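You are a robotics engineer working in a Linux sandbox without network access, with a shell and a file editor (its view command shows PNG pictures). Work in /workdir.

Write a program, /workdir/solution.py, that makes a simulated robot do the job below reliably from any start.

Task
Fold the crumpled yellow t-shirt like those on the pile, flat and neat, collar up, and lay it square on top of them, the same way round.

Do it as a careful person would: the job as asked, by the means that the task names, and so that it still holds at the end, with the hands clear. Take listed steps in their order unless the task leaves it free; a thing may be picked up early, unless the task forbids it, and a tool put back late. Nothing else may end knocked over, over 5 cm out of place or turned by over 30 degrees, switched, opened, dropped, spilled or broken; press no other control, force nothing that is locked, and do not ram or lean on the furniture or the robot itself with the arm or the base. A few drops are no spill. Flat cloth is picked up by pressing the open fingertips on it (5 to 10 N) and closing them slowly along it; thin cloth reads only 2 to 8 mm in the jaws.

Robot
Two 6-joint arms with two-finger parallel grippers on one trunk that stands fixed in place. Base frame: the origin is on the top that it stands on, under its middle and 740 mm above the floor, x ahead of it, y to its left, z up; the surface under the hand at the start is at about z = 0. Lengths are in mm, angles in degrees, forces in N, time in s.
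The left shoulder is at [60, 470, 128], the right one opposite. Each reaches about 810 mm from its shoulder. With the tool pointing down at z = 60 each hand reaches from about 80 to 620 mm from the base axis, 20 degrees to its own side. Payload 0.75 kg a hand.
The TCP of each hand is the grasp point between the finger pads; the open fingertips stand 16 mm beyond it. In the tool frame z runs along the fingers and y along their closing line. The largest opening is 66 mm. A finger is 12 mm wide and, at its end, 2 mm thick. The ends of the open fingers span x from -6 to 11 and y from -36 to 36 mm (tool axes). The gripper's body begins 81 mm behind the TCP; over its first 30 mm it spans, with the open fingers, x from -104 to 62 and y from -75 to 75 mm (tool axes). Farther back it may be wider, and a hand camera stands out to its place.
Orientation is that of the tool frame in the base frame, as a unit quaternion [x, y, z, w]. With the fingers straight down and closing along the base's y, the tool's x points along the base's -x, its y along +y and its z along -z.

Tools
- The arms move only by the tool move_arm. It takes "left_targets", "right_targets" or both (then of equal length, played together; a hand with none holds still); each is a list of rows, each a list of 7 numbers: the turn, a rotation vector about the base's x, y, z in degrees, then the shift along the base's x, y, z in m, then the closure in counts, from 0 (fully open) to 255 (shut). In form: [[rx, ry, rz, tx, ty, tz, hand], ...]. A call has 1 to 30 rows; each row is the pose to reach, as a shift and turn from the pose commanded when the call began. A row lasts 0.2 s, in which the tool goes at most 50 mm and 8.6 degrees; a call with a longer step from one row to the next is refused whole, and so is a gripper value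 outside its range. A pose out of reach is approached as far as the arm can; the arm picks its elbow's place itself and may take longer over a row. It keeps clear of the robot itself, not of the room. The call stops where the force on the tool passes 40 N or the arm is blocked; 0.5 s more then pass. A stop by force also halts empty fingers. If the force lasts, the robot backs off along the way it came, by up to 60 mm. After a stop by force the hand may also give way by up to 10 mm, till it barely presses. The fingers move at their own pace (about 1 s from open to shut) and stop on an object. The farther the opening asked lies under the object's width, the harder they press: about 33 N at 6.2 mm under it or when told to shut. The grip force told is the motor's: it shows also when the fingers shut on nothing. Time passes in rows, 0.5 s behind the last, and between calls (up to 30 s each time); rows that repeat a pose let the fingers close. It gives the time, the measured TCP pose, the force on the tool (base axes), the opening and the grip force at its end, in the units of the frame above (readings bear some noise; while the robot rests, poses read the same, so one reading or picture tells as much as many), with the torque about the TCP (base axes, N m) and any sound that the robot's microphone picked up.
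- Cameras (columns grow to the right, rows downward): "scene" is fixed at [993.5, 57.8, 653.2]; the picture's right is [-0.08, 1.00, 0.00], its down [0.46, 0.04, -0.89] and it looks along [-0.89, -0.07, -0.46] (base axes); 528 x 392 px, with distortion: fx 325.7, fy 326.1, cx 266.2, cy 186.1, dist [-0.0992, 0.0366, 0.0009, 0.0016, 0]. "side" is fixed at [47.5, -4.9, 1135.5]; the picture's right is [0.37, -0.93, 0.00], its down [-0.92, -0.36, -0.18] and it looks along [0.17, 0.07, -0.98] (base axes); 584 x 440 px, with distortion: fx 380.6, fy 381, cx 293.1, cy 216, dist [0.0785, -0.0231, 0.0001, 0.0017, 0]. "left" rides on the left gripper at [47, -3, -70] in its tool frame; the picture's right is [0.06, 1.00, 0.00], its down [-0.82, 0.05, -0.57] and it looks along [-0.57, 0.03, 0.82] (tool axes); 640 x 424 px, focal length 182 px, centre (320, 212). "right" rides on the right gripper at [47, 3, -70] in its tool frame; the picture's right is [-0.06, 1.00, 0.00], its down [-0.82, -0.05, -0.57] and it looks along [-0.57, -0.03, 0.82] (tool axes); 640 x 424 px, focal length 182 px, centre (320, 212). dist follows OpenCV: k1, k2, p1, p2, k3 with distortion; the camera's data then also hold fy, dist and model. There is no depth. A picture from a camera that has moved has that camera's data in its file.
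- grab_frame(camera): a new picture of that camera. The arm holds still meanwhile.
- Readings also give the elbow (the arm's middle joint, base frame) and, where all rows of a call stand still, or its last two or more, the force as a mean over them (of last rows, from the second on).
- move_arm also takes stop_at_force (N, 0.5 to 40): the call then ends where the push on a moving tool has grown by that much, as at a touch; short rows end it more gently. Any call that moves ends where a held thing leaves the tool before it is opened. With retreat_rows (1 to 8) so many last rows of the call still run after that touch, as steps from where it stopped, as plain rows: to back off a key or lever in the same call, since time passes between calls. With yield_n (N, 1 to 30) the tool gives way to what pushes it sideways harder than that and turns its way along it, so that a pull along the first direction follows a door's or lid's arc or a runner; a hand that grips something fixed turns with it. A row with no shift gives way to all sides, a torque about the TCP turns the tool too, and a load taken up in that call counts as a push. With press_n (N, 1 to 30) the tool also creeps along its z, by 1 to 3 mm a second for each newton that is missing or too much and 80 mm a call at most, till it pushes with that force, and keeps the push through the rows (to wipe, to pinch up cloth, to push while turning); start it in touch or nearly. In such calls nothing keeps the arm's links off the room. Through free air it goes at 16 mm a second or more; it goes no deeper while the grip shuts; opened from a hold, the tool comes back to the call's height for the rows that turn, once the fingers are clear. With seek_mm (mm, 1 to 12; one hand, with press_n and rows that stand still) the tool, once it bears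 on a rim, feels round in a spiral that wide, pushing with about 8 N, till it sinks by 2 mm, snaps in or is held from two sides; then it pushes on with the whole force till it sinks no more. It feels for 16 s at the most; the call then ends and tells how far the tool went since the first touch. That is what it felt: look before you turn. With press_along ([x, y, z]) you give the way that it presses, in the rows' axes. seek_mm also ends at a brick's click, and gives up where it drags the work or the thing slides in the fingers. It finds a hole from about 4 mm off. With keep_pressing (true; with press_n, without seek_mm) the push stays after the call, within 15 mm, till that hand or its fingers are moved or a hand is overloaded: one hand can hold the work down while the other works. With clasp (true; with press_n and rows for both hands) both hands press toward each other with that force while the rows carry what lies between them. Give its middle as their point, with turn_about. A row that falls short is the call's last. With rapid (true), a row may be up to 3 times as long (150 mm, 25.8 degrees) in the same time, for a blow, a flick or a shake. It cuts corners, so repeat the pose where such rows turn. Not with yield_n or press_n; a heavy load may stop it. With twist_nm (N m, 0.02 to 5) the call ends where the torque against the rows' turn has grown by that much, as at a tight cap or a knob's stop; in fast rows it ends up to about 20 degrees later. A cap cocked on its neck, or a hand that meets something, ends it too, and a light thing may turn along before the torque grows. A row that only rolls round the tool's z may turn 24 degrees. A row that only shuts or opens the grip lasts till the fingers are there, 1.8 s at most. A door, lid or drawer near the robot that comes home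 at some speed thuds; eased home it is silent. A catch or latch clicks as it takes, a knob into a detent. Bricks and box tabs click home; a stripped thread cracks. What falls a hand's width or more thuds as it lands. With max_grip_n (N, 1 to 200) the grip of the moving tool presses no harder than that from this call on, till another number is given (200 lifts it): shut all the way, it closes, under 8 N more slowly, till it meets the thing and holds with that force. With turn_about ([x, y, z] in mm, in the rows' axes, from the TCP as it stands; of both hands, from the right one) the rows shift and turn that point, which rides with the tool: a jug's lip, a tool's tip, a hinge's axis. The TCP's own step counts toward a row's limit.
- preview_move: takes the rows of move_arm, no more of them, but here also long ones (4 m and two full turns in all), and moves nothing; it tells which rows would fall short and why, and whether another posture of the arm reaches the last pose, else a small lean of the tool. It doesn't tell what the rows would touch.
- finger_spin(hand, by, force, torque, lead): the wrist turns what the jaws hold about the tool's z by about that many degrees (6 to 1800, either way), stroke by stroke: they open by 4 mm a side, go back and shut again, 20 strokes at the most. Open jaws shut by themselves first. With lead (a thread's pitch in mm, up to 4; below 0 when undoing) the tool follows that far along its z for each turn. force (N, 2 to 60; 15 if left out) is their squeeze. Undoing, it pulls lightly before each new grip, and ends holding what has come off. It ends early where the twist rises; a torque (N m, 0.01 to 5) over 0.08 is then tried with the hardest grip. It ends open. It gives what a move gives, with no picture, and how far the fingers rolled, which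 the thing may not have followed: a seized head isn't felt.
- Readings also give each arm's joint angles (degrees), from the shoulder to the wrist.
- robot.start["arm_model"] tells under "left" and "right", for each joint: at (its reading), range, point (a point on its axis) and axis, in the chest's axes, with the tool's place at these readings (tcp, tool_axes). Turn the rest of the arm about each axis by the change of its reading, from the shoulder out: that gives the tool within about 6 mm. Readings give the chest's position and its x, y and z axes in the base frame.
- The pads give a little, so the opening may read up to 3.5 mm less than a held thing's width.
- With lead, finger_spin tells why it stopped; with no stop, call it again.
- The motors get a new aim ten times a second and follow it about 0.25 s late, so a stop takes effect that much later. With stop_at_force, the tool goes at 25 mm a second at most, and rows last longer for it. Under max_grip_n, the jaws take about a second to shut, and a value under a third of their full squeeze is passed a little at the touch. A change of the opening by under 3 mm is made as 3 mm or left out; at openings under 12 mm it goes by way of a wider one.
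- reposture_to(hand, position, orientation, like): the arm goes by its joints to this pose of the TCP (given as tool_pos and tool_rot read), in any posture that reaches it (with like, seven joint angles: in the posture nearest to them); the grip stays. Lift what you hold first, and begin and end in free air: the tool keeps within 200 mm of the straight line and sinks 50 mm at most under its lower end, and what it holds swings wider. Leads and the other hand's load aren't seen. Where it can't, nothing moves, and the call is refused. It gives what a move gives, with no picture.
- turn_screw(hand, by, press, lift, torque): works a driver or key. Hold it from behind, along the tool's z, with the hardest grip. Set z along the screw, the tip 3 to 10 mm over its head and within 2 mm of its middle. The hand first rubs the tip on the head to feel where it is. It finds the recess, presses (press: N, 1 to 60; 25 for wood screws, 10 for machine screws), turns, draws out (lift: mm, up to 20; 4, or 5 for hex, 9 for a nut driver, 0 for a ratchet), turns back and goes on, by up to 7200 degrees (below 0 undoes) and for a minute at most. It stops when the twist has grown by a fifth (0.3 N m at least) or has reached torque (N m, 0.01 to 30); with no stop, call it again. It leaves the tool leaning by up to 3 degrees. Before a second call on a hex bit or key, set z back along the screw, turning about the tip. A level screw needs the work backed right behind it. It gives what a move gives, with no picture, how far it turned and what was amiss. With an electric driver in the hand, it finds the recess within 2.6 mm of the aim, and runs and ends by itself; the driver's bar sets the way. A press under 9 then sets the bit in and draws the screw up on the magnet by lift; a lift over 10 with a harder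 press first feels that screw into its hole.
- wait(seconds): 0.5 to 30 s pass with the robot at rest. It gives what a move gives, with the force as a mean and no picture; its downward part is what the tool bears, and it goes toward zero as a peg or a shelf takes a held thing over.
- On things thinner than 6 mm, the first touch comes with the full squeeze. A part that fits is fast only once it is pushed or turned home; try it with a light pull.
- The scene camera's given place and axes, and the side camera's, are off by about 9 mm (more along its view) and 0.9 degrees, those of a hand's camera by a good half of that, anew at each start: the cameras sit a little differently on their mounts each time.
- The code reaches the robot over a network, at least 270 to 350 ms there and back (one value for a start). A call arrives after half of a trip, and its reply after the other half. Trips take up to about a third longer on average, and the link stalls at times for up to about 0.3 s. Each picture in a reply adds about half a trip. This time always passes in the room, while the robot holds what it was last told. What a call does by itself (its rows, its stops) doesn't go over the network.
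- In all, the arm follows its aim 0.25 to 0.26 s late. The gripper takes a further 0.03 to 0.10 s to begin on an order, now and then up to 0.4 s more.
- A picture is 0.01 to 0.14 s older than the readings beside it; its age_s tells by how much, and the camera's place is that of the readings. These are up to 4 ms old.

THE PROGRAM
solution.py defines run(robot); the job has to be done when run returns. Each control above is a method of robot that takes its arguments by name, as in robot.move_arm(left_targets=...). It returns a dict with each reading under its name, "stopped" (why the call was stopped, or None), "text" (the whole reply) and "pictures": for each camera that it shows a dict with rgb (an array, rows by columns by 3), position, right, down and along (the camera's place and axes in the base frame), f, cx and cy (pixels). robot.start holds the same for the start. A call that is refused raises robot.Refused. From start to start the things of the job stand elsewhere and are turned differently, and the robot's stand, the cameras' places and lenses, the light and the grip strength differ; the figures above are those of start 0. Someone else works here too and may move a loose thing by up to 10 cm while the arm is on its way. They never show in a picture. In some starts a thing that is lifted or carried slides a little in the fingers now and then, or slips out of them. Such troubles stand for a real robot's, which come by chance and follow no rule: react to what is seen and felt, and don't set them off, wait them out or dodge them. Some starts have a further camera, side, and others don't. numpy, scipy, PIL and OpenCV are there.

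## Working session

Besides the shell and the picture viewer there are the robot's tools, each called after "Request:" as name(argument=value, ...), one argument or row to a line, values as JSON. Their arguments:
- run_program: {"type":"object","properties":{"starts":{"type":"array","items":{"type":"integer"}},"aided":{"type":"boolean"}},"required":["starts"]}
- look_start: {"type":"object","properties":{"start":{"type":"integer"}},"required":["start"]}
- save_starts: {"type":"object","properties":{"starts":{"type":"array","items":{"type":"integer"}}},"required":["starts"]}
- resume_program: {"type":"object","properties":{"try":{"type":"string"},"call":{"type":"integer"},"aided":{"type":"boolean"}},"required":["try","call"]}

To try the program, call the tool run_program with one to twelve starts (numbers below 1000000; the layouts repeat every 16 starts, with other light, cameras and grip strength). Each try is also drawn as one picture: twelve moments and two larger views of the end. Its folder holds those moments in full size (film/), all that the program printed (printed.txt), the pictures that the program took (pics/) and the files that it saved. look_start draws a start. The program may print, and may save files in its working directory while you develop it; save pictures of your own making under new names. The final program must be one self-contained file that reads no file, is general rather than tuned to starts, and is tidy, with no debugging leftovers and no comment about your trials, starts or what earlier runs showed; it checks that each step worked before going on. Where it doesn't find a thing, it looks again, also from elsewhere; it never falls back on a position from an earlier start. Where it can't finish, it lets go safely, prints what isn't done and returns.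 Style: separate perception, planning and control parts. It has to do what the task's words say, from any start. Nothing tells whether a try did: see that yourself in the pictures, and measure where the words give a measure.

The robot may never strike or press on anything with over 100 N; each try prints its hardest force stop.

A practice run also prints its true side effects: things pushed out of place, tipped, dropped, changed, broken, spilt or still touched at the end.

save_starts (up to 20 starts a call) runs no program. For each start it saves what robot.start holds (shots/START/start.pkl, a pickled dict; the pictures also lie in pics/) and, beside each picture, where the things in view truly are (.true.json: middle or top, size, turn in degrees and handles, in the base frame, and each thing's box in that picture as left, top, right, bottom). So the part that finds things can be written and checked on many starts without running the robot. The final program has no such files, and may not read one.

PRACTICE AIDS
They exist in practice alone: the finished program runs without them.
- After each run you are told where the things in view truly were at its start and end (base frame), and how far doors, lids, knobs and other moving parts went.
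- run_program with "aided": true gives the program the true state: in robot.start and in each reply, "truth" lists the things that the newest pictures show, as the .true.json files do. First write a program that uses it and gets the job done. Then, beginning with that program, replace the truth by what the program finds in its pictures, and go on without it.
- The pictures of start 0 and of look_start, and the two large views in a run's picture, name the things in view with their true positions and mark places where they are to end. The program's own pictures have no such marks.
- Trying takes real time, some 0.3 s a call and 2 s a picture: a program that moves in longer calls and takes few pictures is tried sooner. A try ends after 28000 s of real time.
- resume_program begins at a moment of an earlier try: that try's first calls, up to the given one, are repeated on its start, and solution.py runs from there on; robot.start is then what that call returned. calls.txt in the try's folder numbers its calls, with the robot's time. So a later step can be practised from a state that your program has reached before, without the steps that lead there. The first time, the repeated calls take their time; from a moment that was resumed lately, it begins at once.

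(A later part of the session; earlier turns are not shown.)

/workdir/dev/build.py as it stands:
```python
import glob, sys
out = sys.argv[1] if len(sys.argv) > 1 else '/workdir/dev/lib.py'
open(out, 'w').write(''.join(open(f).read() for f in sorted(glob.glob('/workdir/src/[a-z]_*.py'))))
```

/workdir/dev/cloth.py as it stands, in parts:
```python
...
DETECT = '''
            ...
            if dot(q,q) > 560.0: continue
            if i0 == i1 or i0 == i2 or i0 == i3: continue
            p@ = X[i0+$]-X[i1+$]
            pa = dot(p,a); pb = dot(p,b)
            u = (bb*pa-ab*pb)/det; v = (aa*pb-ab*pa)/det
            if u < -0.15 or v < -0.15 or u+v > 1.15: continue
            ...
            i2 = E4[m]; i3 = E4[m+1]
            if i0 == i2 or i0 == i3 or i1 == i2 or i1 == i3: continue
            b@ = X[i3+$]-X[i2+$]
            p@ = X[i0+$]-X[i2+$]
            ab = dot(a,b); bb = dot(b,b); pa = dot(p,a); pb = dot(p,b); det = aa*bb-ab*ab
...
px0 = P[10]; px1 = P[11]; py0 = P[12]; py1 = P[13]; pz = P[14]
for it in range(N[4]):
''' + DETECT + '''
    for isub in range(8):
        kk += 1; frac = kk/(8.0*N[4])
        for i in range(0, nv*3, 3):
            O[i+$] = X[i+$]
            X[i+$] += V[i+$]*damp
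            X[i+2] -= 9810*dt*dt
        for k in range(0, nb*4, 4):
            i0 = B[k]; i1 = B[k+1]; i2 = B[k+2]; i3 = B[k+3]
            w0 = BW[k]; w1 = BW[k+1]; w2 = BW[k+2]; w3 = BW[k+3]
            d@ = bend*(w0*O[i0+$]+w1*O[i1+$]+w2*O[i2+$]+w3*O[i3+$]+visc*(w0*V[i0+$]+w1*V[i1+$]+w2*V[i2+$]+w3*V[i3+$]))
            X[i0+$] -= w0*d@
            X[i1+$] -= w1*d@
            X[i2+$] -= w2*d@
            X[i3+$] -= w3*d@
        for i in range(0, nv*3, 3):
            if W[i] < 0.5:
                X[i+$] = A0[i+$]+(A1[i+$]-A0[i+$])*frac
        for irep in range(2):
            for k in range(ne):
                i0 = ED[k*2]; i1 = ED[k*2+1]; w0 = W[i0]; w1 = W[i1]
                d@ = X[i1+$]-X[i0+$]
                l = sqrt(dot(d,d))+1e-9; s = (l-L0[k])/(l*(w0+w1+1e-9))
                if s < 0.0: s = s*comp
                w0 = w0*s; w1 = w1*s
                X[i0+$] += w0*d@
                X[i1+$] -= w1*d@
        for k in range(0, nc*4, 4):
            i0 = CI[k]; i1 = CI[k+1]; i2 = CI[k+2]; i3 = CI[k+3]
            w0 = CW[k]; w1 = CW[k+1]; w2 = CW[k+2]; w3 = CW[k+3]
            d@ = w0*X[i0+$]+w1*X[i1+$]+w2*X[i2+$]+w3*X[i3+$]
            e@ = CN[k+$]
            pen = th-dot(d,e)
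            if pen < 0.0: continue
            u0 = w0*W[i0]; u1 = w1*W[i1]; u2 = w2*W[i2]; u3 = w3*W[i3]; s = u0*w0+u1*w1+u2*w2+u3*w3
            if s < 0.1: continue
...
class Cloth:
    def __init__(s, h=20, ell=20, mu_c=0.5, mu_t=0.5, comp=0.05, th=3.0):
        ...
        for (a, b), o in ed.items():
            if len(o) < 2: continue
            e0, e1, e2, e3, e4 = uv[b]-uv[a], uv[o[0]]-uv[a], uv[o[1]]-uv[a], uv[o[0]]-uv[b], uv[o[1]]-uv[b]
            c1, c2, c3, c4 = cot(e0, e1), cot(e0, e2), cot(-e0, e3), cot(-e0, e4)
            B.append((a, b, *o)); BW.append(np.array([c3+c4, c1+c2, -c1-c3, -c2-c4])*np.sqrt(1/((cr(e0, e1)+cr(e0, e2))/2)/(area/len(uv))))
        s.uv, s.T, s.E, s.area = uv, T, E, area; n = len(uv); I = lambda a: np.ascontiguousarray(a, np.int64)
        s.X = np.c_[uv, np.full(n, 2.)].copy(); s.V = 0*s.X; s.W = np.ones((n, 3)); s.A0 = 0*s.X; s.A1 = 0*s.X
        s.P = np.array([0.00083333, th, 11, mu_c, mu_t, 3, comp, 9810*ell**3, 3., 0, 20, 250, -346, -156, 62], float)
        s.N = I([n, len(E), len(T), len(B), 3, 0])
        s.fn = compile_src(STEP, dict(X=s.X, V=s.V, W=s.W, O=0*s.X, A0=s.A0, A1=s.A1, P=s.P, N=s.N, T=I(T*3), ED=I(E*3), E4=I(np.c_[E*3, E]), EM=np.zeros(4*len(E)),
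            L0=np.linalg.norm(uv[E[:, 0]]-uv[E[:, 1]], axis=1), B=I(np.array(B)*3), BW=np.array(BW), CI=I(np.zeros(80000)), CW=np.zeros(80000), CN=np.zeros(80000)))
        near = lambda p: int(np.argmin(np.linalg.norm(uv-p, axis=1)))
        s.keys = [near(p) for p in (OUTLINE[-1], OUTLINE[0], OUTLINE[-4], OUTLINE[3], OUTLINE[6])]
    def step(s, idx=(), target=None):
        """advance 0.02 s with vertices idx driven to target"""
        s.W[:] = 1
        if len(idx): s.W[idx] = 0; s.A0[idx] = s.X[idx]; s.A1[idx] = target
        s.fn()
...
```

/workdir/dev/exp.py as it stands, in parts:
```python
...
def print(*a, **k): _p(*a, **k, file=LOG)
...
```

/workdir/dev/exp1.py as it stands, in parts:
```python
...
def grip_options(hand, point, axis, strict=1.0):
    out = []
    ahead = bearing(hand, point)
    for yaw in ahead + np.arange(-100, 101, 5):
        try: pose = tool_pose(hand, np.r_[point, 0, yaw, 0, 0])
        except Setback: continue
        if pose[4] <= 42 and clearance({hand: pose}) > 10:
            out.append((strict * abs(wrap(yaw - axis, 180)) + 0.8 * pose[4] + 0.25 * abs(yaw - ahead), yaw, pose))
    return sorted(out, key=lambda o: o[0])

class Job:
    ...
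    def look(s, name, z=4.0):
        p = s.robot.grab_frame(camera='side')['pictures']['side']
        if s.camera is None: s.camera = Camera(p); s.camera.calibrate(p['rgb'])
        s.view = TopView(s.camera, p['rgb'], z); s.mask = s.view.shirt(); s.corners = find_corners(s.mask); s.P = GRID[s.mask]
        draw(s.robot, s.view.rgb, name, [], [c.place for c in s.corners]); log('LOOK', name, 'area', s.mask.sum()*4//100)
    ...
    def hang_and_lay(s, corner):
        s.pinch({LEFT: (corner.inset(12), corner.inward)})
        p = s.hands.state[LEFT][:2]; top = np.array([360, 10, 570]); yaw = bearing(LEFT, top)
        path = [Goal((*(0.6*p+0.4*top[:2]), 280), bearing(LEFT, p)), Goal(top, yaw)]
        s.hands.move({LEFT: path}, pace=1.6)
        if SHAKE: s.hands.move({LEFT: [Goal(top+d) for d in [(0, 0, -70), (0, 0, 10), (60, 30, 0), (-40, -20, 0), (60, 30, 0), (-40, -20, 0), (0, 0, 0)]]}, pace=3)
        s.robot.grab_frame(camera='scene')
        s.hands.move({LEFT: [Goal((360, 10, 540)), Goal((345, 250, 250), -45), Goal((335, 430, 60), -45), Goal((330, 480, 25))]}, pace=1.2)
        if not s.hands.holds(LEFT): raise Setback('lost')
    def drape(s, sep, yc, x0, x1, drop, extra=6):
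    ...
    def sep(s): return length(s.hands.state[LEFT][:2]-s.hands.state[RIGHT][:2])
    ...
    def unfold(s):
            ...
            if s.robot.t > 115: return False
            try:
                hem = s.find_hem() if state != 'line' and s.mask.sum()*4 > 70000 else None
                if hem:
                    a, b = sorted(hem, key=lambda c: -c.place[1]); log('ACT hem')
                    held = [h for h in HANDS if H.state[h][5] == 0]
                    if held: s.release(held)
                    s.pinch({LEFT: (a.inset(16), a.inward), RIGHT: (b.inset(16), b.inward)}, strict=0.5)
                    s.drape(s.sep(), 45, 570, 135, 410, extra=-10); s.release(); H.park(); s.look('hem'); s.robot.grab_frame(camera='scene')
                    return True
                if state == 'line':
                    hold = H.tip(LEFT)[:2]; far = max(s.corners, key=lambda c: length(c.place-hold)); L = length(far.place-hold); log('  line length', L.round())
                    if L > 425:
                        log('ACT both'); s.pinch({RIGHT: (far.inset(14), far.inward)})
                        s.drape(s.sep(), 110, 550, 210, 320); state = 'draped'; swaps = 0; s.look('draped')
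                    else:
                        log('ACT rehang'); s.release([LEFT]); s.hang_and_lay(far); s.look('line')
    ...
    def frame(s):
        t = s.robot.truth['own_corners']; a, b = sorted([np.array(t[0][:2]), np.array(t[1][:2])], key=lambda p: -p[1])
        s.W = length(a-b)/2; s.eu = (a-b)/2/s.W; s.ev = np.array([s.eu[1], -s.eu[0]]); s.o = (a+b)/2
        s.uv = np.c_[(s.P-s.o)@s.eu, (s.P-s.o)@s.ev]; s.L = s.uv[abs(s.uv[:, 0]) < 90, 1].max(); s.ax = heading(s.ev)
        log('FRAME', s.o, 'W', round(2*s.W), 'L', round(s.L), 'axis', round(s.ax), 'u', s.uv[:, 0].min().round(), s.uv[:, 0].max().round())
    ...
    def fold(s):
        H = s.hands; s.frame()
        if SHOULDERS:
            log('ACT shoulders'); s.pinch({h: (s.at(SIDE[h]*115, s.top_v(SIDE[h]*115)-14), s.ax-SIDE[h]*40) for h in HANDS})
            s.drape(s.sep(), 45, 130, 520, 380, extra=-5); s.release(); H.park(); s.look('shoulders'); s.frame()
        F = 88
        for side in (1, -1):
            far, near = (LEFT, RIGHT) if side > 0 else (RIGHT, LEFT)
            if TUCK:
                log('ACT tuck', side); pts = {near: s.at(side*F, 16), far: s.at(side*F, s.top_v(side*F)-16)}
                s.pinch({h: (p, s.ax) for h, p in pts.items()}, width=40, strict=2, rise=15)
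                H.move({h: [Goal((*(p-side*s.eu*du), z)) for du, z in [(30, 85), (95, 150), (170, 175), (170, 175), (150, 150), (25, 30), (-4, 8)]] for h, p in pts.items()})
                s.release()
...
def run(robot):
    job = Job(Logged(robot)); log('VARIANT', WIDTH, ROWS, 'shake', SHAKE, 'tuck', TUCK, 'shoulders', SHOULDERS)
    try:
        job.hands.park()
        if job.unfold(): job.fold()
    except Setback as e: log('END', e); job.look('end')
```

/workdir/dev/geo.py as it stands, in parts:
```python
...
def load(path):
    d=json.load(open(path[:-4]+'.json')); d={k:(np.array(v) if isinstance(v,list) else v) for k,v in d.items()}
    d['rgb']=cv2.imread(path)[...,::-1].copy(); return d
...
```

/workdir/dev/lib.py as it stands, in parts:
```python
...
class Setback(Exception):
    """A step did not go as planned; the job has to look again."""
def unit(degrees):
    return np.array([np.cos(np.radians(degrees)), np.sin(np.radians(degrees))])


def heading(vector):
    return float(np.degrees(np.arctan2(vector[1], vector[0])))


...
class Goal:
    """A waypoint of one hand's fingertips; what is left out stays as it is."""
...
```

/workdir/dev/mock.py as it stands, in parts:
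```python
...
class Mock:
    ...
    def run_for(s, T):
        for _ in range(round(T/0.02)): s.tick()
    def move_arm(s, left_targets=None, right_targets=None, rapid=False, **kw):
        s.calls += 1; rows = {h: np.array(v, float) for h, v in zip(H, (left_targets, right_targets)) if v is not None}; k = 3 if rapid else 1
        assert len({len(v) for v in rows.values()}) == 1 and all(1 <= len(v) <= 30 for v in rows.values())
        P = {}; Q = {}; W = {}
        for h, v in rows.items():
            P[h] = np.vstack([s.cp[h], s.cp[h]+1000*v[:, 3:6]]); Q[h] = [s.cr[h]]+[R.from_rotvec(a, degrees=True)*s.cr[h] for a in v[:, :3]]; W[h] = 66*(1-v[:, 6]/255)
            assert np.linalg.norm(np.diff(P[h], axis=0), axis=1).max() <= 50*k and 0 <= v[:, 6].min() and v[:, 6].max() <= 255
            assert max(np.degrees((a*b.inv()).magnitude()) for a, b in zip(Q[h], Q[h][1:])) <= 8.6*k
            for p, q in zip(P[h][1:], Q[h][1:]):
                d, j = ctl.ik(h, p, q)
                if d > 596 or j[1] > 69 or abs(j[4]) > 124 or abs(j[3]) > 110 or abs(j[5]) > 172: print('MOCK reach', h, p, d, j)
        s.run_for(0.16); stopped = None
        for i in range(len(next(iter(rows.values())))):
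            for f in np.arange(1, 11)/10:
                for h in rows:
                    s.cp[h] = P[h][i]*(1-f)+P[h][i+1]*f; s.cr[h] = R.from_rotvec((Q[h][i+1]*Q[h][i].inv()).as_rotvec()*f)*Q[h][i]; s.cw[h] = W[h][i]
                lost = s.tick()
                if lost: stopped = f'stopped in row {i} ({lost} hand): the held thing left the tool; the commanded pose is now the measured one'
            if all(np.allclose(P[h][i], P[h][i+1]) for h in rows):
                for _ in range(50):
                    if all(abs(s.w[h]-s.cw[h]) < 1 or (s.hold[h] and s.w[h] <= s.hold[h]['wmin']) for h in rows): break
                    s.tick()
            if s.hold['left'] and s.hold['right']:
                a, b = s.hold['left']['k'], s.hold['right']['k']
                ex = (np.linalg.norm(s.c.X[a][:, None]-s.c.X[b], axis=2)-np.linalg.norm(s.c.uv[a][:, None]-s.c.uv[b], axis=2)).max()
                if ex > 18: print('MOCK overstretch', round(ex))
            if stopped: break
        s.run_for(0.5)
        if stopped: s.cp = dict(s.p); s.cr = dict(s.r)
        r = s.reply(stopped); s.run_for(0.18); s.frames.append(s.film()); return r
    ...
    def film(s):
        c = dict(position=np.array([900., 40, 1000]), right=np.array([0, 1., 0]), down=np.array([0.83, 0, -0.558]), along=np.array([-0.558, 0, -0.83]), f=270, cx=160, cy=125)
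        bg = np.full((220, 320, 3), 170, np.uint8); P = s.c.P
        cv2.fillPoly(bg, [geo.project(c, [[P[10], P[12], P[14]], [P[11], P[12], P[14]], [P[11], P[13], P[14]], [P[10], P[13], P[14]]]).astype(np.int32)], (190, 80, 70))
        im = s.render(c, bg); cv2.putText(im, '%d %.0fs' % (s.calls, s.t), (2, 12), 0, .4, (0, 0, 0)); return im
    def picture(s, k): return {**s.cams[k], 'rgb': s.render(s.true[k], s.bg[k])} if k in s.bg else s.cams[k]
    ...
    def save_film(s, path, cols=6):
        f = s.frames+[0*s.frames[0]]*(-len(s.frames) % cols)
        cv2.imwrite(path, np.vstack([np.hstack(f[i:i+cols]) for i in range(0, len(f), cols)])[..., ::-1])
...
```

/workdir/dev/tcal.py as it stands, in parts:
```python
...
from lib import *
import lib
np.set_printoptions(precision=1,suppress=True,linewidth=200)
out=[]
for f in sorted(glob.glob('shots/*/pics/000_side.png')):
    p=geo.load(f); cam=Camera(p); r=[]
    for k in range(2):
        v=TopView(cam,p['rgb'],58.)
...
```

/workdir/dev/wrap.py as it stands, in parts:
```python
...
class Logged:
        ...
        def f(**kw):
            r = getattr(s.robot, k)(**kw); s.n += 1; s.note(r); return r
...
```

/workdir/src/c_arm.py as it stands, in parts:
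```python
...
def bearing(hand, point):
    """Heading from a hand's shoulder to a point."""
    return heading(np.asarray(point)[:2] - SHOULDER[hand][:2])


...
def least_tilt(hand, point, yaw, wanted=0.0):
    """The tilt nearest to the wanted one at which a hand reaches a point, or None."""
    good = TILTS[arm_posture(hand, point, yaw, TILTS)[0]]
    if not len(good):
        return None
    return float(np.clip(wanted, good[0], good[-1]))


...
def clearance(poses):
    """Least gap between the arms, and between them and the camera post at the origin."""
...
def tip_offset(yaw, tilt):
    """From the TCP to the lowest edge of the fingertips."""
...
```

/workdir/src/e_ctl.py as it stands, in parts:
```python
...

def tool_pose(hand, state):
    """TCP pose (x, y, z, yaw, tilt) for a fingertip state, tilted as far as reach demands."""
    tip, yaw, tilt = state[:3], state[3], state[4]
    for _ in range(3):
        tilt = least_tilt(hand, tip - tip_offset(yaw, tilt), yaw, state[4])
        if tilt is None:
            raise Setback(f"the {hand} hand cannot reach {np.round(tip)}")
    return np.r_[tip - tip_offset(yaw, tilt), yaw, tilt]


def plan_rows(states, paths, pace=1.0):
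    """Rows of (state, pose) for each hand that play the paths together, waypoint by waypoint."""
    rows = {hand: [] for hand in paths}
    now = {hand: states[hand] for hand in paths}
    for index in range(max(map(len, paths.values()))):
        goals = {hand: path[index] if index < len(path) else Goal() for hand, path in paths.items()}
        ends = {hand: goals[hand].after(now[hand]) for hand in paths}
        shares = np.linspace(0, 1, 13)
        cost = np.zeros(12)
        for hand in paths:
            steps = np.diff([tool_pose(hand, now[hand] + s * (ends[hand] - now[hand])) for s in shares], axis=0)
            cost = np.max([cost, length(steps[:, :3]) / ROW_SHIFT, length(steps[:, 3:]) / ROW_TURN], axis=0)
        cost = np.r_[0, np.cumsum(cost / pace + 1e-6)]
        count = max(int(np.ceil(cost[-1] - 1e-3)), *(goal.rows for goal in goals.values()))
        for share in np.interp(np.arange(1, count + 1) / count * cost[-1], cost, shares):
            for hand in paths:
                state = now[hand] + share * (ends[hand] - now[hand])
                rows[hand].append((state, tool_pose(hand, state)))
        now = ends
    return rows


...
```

View /workdir/mock/m_start0/film.png

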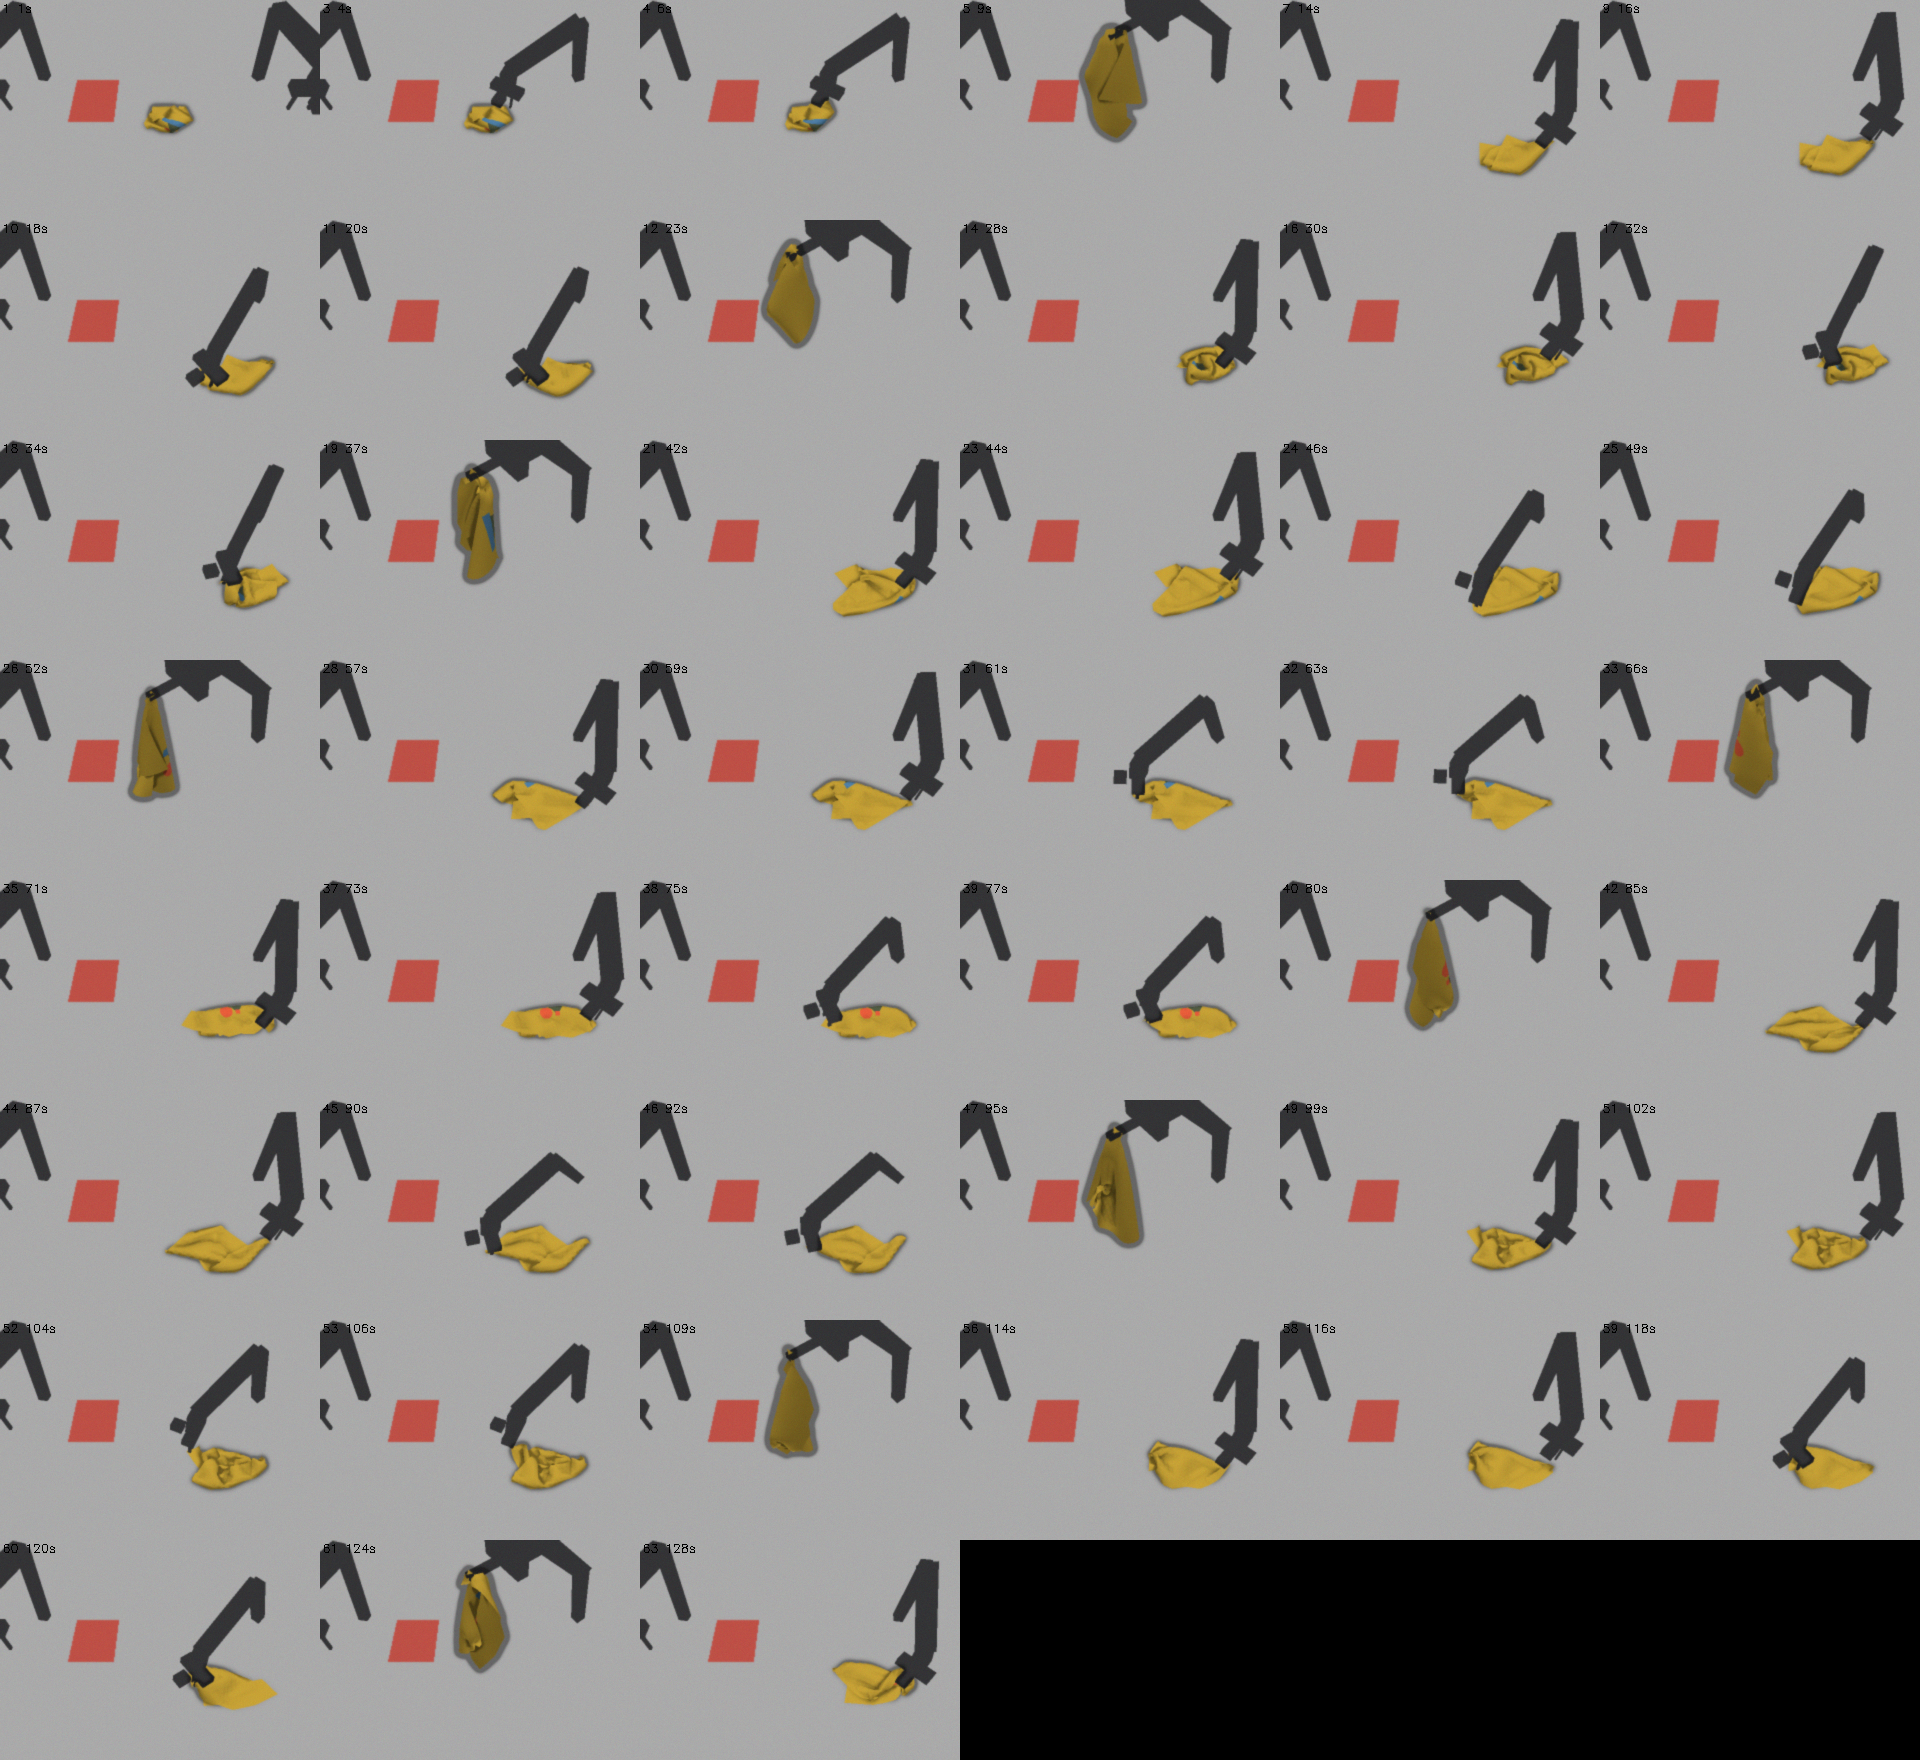

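```bash
cd /workdir; python3 - <<'E'
s=open('dev/cloth.py').read()
s=s.replace("""for it in range(N[4]):
''' + DETECT""","""for i in range(0, nv*3, 3):
    FL[i] = FL[i]*0.7
nx = 0
for k in range(0, ne*2, 2):
    i0 = ED[k]; i1 = ED[k+1]; j = k*2
    EM[j+$] = (X[i0+$]+X[i1+$])*0.5
for k in range(0, nt*3, 3):
    i1 = T[k]; i2 = T[k+1]; i3 = T[k+2]
    c@ = (X[i1+$]+X[i2+$]+X[i3+$])/3
    a@ = X[i2+$]-X[i1+$]
    b@ = X[i3+$]-X[i1+$]
    aa = dot(a,a); ab = dot(a,b); bb = dot(b,b); det = aa*bb-ab*ab+1e-9
    e_0 = a_1*b_2-a_2*b_1; e_1 = a_2*b_0-a_0*b_2; e_2 = a_0*b_1-a_1*b_0
    for m in range(0, ne*4, 4):
        q_0 = EM[m]-c_0; q_1 = EM[m+1]-c_1; q_2 = EM[m+2]-c_2
        if dot(q,q) > 560.0: continue
        i0 = E4[m]; i = E4[m+1]
        if i0 == i1 or i0 == i2 or i0 == i3 or i == i1 or i == i2 or i == i3: continue
        p@ = X[i0+$]-X[i1+$]
        r@ = X[i+$]-X[i1+$]
        pa = dot(p,e); pb = dot(r,e)
        if pa*pb >= 0.0: continue
        s = pa/(pa-pb)
        p@ = p@+s*(r@-p@)
        pa = dot(p,a); pb = dot(p,b)
        u = (bb*pa-ab*pb)/det; v = (aa*pb-ab*pa)/det
        if u < 0.0 or v < 0.0 or u+v > 1.0: continue
        FL[i0] = 1.0; FL[i] = 1.0; FL[i1] = 1.0; FL[i2] = 1.0; FL[i3] = 1.0
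        nx += 1
N[6] = nx
for it in range(N[4]):
''' + DETECT""")
s=s.replace("""            if i0 == i1 or i0 == i2 or i0 == i3: continue
            p@ = X[i0+$]-X[i1+$]
            pa = dot(p,a); pb = dot(p,b)""","""            if i0 == i1 or i0 == i2 or i0 == i3: continue
            if FL[i0] > 0.3 and FL[i1]+FL[i2]+FL[i3] > 0.3: continue
            p@ = X[i0+$]-X[i1+$]
            pa = dot(p,a); pb = dot(p,b)""")
s=s.replace("""            if i0 == i2 or i0 == i3 or i1 == i2 or i1 == i3: continue
""","""            if i0 == i2 or i0 == i3 or i1 == i2 or i1 == i3: continue
            if FL[i0]+FL[i1] > 0.3 and FL[i2]+FL[i3] > 0.3: continue
""")
s=s.replace("len(B), 3, 0])","len(B), 3, 0, 0])").replace("dict(X=s.X, V=s.V,","dict(FL=0*s.X, X=s.X, V=s.V,")
open('dev/cloth.py','w').write(s)
s=open('dev/mock.py').read()
s=s.replace("'%d %.0fs' % (s.calls, s.t)","'%d %.0fs x%d' % (s.calls, s.t, s.c.N[6])")
s=s.replace("f = s.frames+[0*s.frames[0]]*(-len(s.frames) % cols)","f = [cv2.resize(a[20:200, 40:280], (200, 150), interpolation=cv2.INTER_AREA) for a in s.frames]; cols = 8; f += [0*f[0]]*(-len(f) % cols)").replace("(2, 12), 0, .4","(42, 34), 0, .45")
open('dev/mock.py','w').write(s)
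s=open('dev/exp1.py').read()
s=s.replace("[Goal((360, 10, 540)), Goal((345, 250, 250), -45), Goal((335, 430, 60), -45), Goal((330, 480, 25))]","[Goal((370, -20, 530)), Goal((350, 250, 290), -45), Goal((335, 450, 80), -45), Goal((330, 500, 25))]").replace("top = np.array([360, 10, 570])","top = np.array([370, -10, 570])")
open('dev/exp1.py','w').write(s)
E
python3 - <<'E'
import sys; sys.path.insert(0,'/workdir/dev')
import cloth, numpy as np
c=cloth.Cloth(); c.X[:]=np.load('/workdir/mock/m_start0/X.npy'); c.step(); print(c.N)
E
(python3 dev/mock.py 0 dev/exp1.py & python3 dev/mock.py 3 dev/exp1.py; wait); grep -v '  #' mock/m_start0/log.txt mock/m_start3/log.txt -h
```

```text
[ 388 1081  694 1001    3 1252   12]
mock 0 sim 95 real 71
mock 3 sim 124 real 99
VARIANT 45 1 shake 0 tuck 0 shoulders False
LOOK heap area 237
ACT hang [124. 160.] 0.3
PINCH left [134. 154.] dev 0 width 45 rows 1 held 4.5
LOOK line area 578
  line length 325.0
ACT rehang
PINCH left [318. 187.] dev 2 width 45 rows 1 held 4.0
LOOK line area 598
  line length 429.0
ACT both
PINCH right [374.  87.] dev -2 width 45 rows 1 held 4.0
  stretch 421.6335834500807 lag [-0. -0. -1.] [-0.  0. -0.]
LOOK draped area 712
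  hem 0.86 [243. -74.] [474.   3.] 244.0
ACT apex right 413.0 [474.   3.]
PINCH right [463.  12.] dev -35 width 45 rows 1 held 3.0
  stretch 405.47989084417543 lag [-0. -0. -1.] [-0.  0. -0.]
LOOK apex area 920
  hem 1.0 [496. -24.] [507. 264.] 288.0
ACT hem
PINCH left [495. 254.] dev -1 width 45 rows 1 held 3.0
PINCH right [486. -11.] dev -38 width 45 rows 1 held 3.0
  stretch 255.07380605080158 lag [-0. -0. -1.] [-0.  0. -1.]
LOOK hem area 1286
FRAME [120.  55.] W 266 L 382 axis 6 u -282.0 199.0
ACT side 1
PINCH right [122. 179.] dev 48 width 40 rows 1 held 3.5
PINCH left [394. 265.] dev 2 width 40 rows 1 held 3.0
LOOK side area 1044
ACT side -1
PINCH left [149. -65.] dev -2 width 40 rows 1 held 4.0
PINCH right [ 388. -179.] dev 0 width 40 rows 1 held 3.0
END the right hand cannot reach [354. 133.  69.]
LOOK end area 722
VARIANT 45 2 shake 1 tuck 1 shoulders False
LOOK heap area 291
ACT hang [272. 235.] 0.32
PINCH left [263. 226.] dev 0 width 45 rows 2 held 4.0
SETBACK the left hand cannot reach [420.  15. 572.]
LOOK setback area 353
ACT hang [310. 187.] 0.29
PINCH left [318. 195.] dev -1 width 45 rows 2 held 6.0
SETBACK the left hand cannot reach [420.  15. 572.]
LOOK setback area 314
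ACT hang [273. 249.] 0.32
PINCH left [281. 257.] dev -3 width 45 rows 2 held 9.0
SETBACK the left hand cannot reach [420.  15. 572.]
LOOK setback area 319
ACT hang [455. 391.] 0.28
PINCH left [448. 382.] dev 1 width 45 rows 2 held 3.0
SETBACK the left hand cannot reach [420.  15. 572.]
LOOK setback area 329
ACT hang [304. 168.] 0.35
PINCH left [306. 180.] dev 1 width 45 rows 2 held 3.5
SETBACK the left hand cannot reach [420.  15. 572.]
LOOK setback area 274
ACT hang [295. 153.] 0.31
PINCH left [305. 160.] dev -3 width 45 rows 2 held 6.5
SETBACK the left hand cannot reach [420.  15. 572.]
LOOK setback area 191
ACT hang [334. 198.] 0.35
PINCH left [344. 205.] dev -3 width 45 rows 2 held 8.0
SETBACK the left hand cannot reach [420.  15. 572.]
LOOK setback area 220
ACT hang [375. 166.] 0.28
PINCH left [375. 178.] dev -1 width 45 rows 2 held 2.5
SETBACK the left hand cannot reach [420.  15. 572.]
LOOK setback area 251
```

View /workdir/mock/m_start0/film.png

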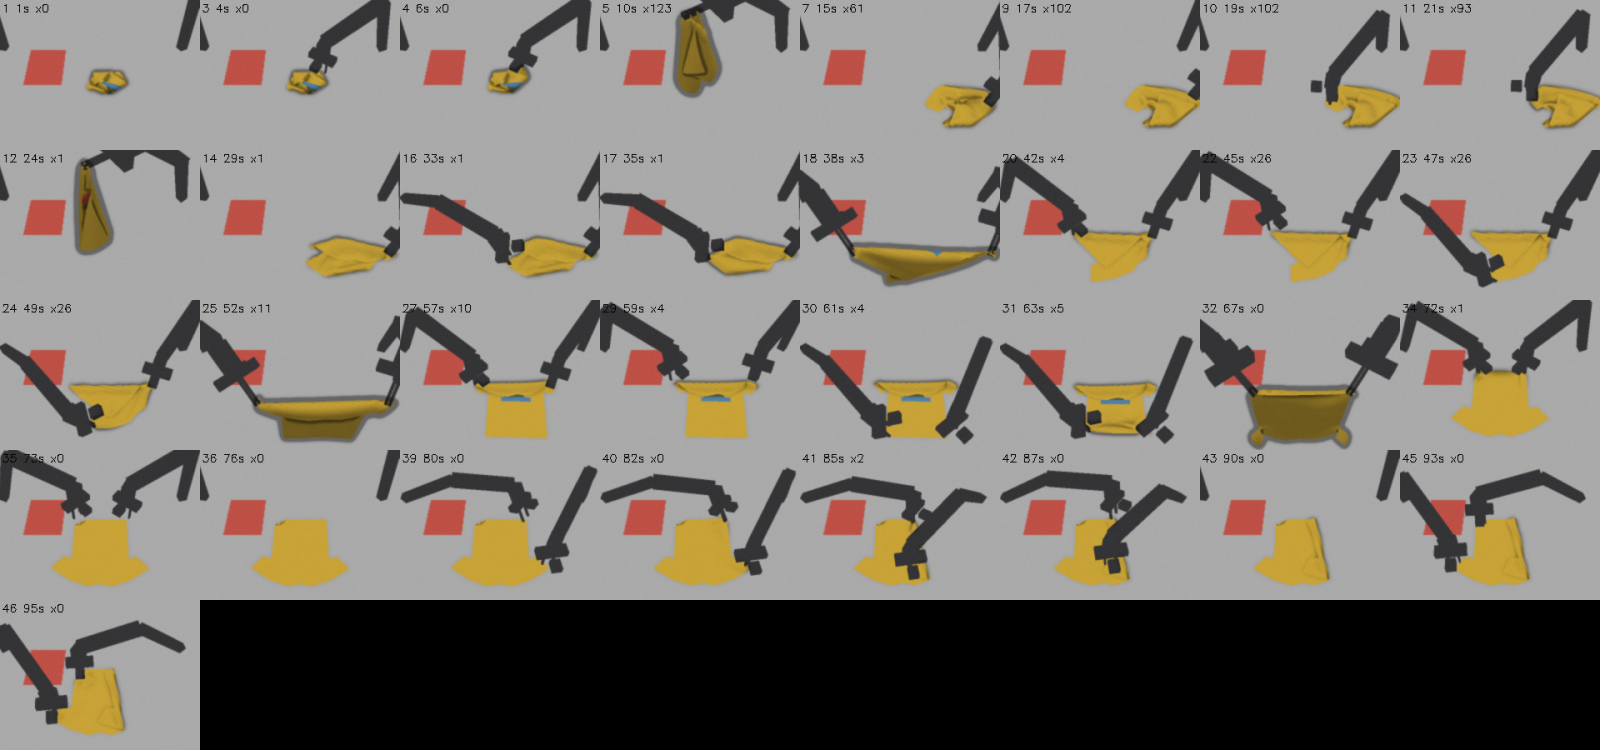

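```bash
cd /workdir; python3 - <<'E'
s=open('src/e_ctl.py').read()
a=s.index("def tool_pose"); b=s.index("def plan_rows")
s=s[:a]+s[b:]
open('src/e_ctl.py','w').write(s)
s=open('src/c_arm.py').read()
s+='''

def exact_pose(hand, tip, yaw, wanted_tilt=0.0):
    """TCP pose (x, y, z, yaw, tilt) for a fingertip place, tilted as reach demands; or None."""
    tilt = wanted_tilt
    for _ in range(3):
        tilt = least_tilt(hand, tip - tip_offset(yaw, tilt), yaw, wanted_tilt)
        if tilt is None:
            return None
    return np.r_[tip - tip_offset(yaw, tilt), yaw, tilt]


def tool_pose(hand, state):
    """TCP pose for a fingertip state; the hand turns outward where it could not reach otherwise."""
    tip, yaw, tilt = state[:3], state[3], state[4]
    ahead = bearing(hand, tip)
    for turned in np.linspace(yaw, ahead, 2 + int(abs(yaw - ahead) / 3)):
        pose = exact_pose(hand, tip, turned, tilt)
        if pose is not None and (pose[4] <= max(tilt, 44 + 0.3 * tip[2]) or turned == ahead):
            return pose
    raise Setback(f"the {hand} hand cannot reach {np.round(tip)}")
'''
open('src/c_arm.py','w').write(s)
s=open('dev/exp1.py').read()
s=s.replace("""        try: pose = tool_pose(hand, np.r_[point, 0, yaw, 0, 0])
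        except Setback: continue
        if pose[4] <= 42""","""        pose = exact_pose(hand, np.r_[point, 0], yaw)
        if pose is not None and pose[4] <= 42""")
s=s.replace("[(0, 0, -70), (0, 0, 10), (60, 30, 0), (-40, -20, 0), (60, 30, 0), (-40, -20, 0), (0, 0, 0)]]","[(0, 0, -80), (0, 0, 0), (0, 0, -80), (0, 0, 0), (-80, 0, 0), (0, 0, 0), (-80, 0, 0), (0, 0, 0)]]")
s=s.replace("""        s.uv = np.c_[(s.P-s.o)@s.eu, (s.P-s.o)@s.ev]; s.L""","""        for _ in range(3):
            uv = np.c_[(s.P-s.o)@s.eu, (s.P-s.o)@s.ev]; vs = np.arange(50, 200, 10.)
            e = np.array([[uv[abs(uv[:, 1]-v) < 3, 0].min(), uv[abs(uv[:, 1]-v) < 3, 0].max()] for v in vs]); k, b = np.polyfit(vs, e.mean(1), 1)
            s.o = s.o+b*s.eu+np.percentile(uv[abs(uv[:, 0]) < 90, 1], 1)*s.ev-3*s.ev; s.ev = unit(heading(s.ev+k*s.eu)); s.eu = np.array([-s.ev[1], s.ev[0]]); s.W = np.median(e[:, 1]-e[:, 0])/2
        s.uv = np.c_[(s.P-s.o)@s.eu, (s.P-s.o)@s.ev]; s.L""")
s=s.replace("""        if job.unfold(): job.fold()""","""        if os.environ.get('FLAT'): job.look('flat'); job.fold()
        elif job.unfold(): job.fold()""")
s=s.replace("s.drape(s.sep(), 45, 570, 135, 410, extra=-10)","s.drape(s.sep(), 30, 570, 135, 410, extra=0)").replace("s.drape(s.sep(), 45, 130, 520, 380, extra=-5)","s.drape(s.sep(), 30, 130, 520, 380, extra=0)")
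open('dev/exp1.py','w').write(s)
s=open('dev/mock.py').read()
s=s.replace("        s.run_for(0.16); stopped = None","""        import lib
        def pz(p, q):
            M = q.as_matrix(); yaw = lib.heading(M[:2, 1])-90; return np.r_[p, yaw, lib.heading([-M[2, 2], M[:2, 2]@lib.unit(yaw)])]
        gaps = [lib.clearance({h: pz(P[h][i], Q[h][i]) if h in rows else pz(s.cp[h], s.cr[h]) for h in H}) for i in range(len(next(iter(P.values()))))]
        if min(gaps) < 5: print('MOCK clearance call', s.calls, round(min(gaps)))
        s.run_for(0.16); stopped = None""")
open('dev/mock.py','w').write(s)
E
python3 dev/build.py; export FLAT=1; (python3 dev/mock.py 4 dev/exp1.py "flat=(335,30,2,0)" & python3 dev/mock.py 3 dev/exp1.py "flat=(335,30,-2,1)"; wait); grep -v '  #' mock/m_start4/log.txt mock/m_start3/log.txt -h; python3 -c "
import cv2,numpy as np
cv2.imwrite('view/a.png',np.vstack([cv2.imread(f'mock/m_start{k}/film.png') for k in (4,3)]))"
```

```text
MOCK clearance call 11 -11
MOCK clearance call 12 3
MOCK clearance call 17 -2
mock 4 sim 46 real 24
MOCK clearance call 3 -9
MOCK clearance call 5 -4
MOCK clearance call 6 -6
MOCK clearance call 7 -6
MOCK clearance call 11 1
mock 3 sim 81 real 57
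VARIANT 34 2 shake 0 tuck 0 shoulders True
LOOK flat area 1283
FRAME [133.  22.] W 288 L 399 axis 2 u -242.0 240.0
ACT shoulders
PINCH left [496. 151.] dev 2 width 34 rows 2 held 3.0
PINCH right [504. -78.] dev -1 width 34 rows 2 held 3.5
  stretch 230.00049497708363 lag [ 1. -0. -1.] [ 1.  0. -1.]
LOOK shoulders area 1209
FRAME [163.  30.] W 290 L 397 axis 0 u -159.0 240.0
ACT side 1
PINCH right [179. 165.] dev 25 width 40 rows 2 held 3.0
PINCH left [460. 248.] dev 1 width 40 rows 2 held 3.0
LOOK side area 848
ACT side -1
PINCH left [ 178. -105.] dev -3 width 40 rows 2 held 3.0
PINCH right [ 394. -110.] dev 2 width 40 rows 2 held 5.0
LOOK side area 594
STRIP -100.36260562265845 58.92918952858282 -4.56723525342635 383.77431792009804
END hands collide
LOOK end area 594
VARIANT 45 2 shake 1 tuck 1 shoulders False
LOOK flat area 1283
FRAME [146.  43.] W 288 L 399 axis -2 u -241.0 241.0
ACT tuck 1
PINCH right [165. 130.] dev 17 width 40 rows 2 held 3.5
PINCH left [522. 121.] dev -1 width 40 rows 2 held 4.0
LOOK side area 992
ACT tuck -1
PINCH left [160. -46.] dev -2 width 40 rows 2 held 3.5
PINCH right [518. -55.] dev -1 width 40 rows 2 held 3.5
LOOK side area 817
STRIP -103.14538296780228 97.21873091350415 4.160283873300648 392.8744990303379
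PINCH left [347. 113.] dev -45 width 40 rows 2 held 4.5
PINCH right [343. -43.] dev 38 width 40 rows 2 held 6.0
LOOK half area 461
PACKET [[-119.  160.]
 [ 124.  350.]]
PINCH right [321.  35.] dev -1 width 66 rows 2 held 8.0
LOOK pile area 259
```

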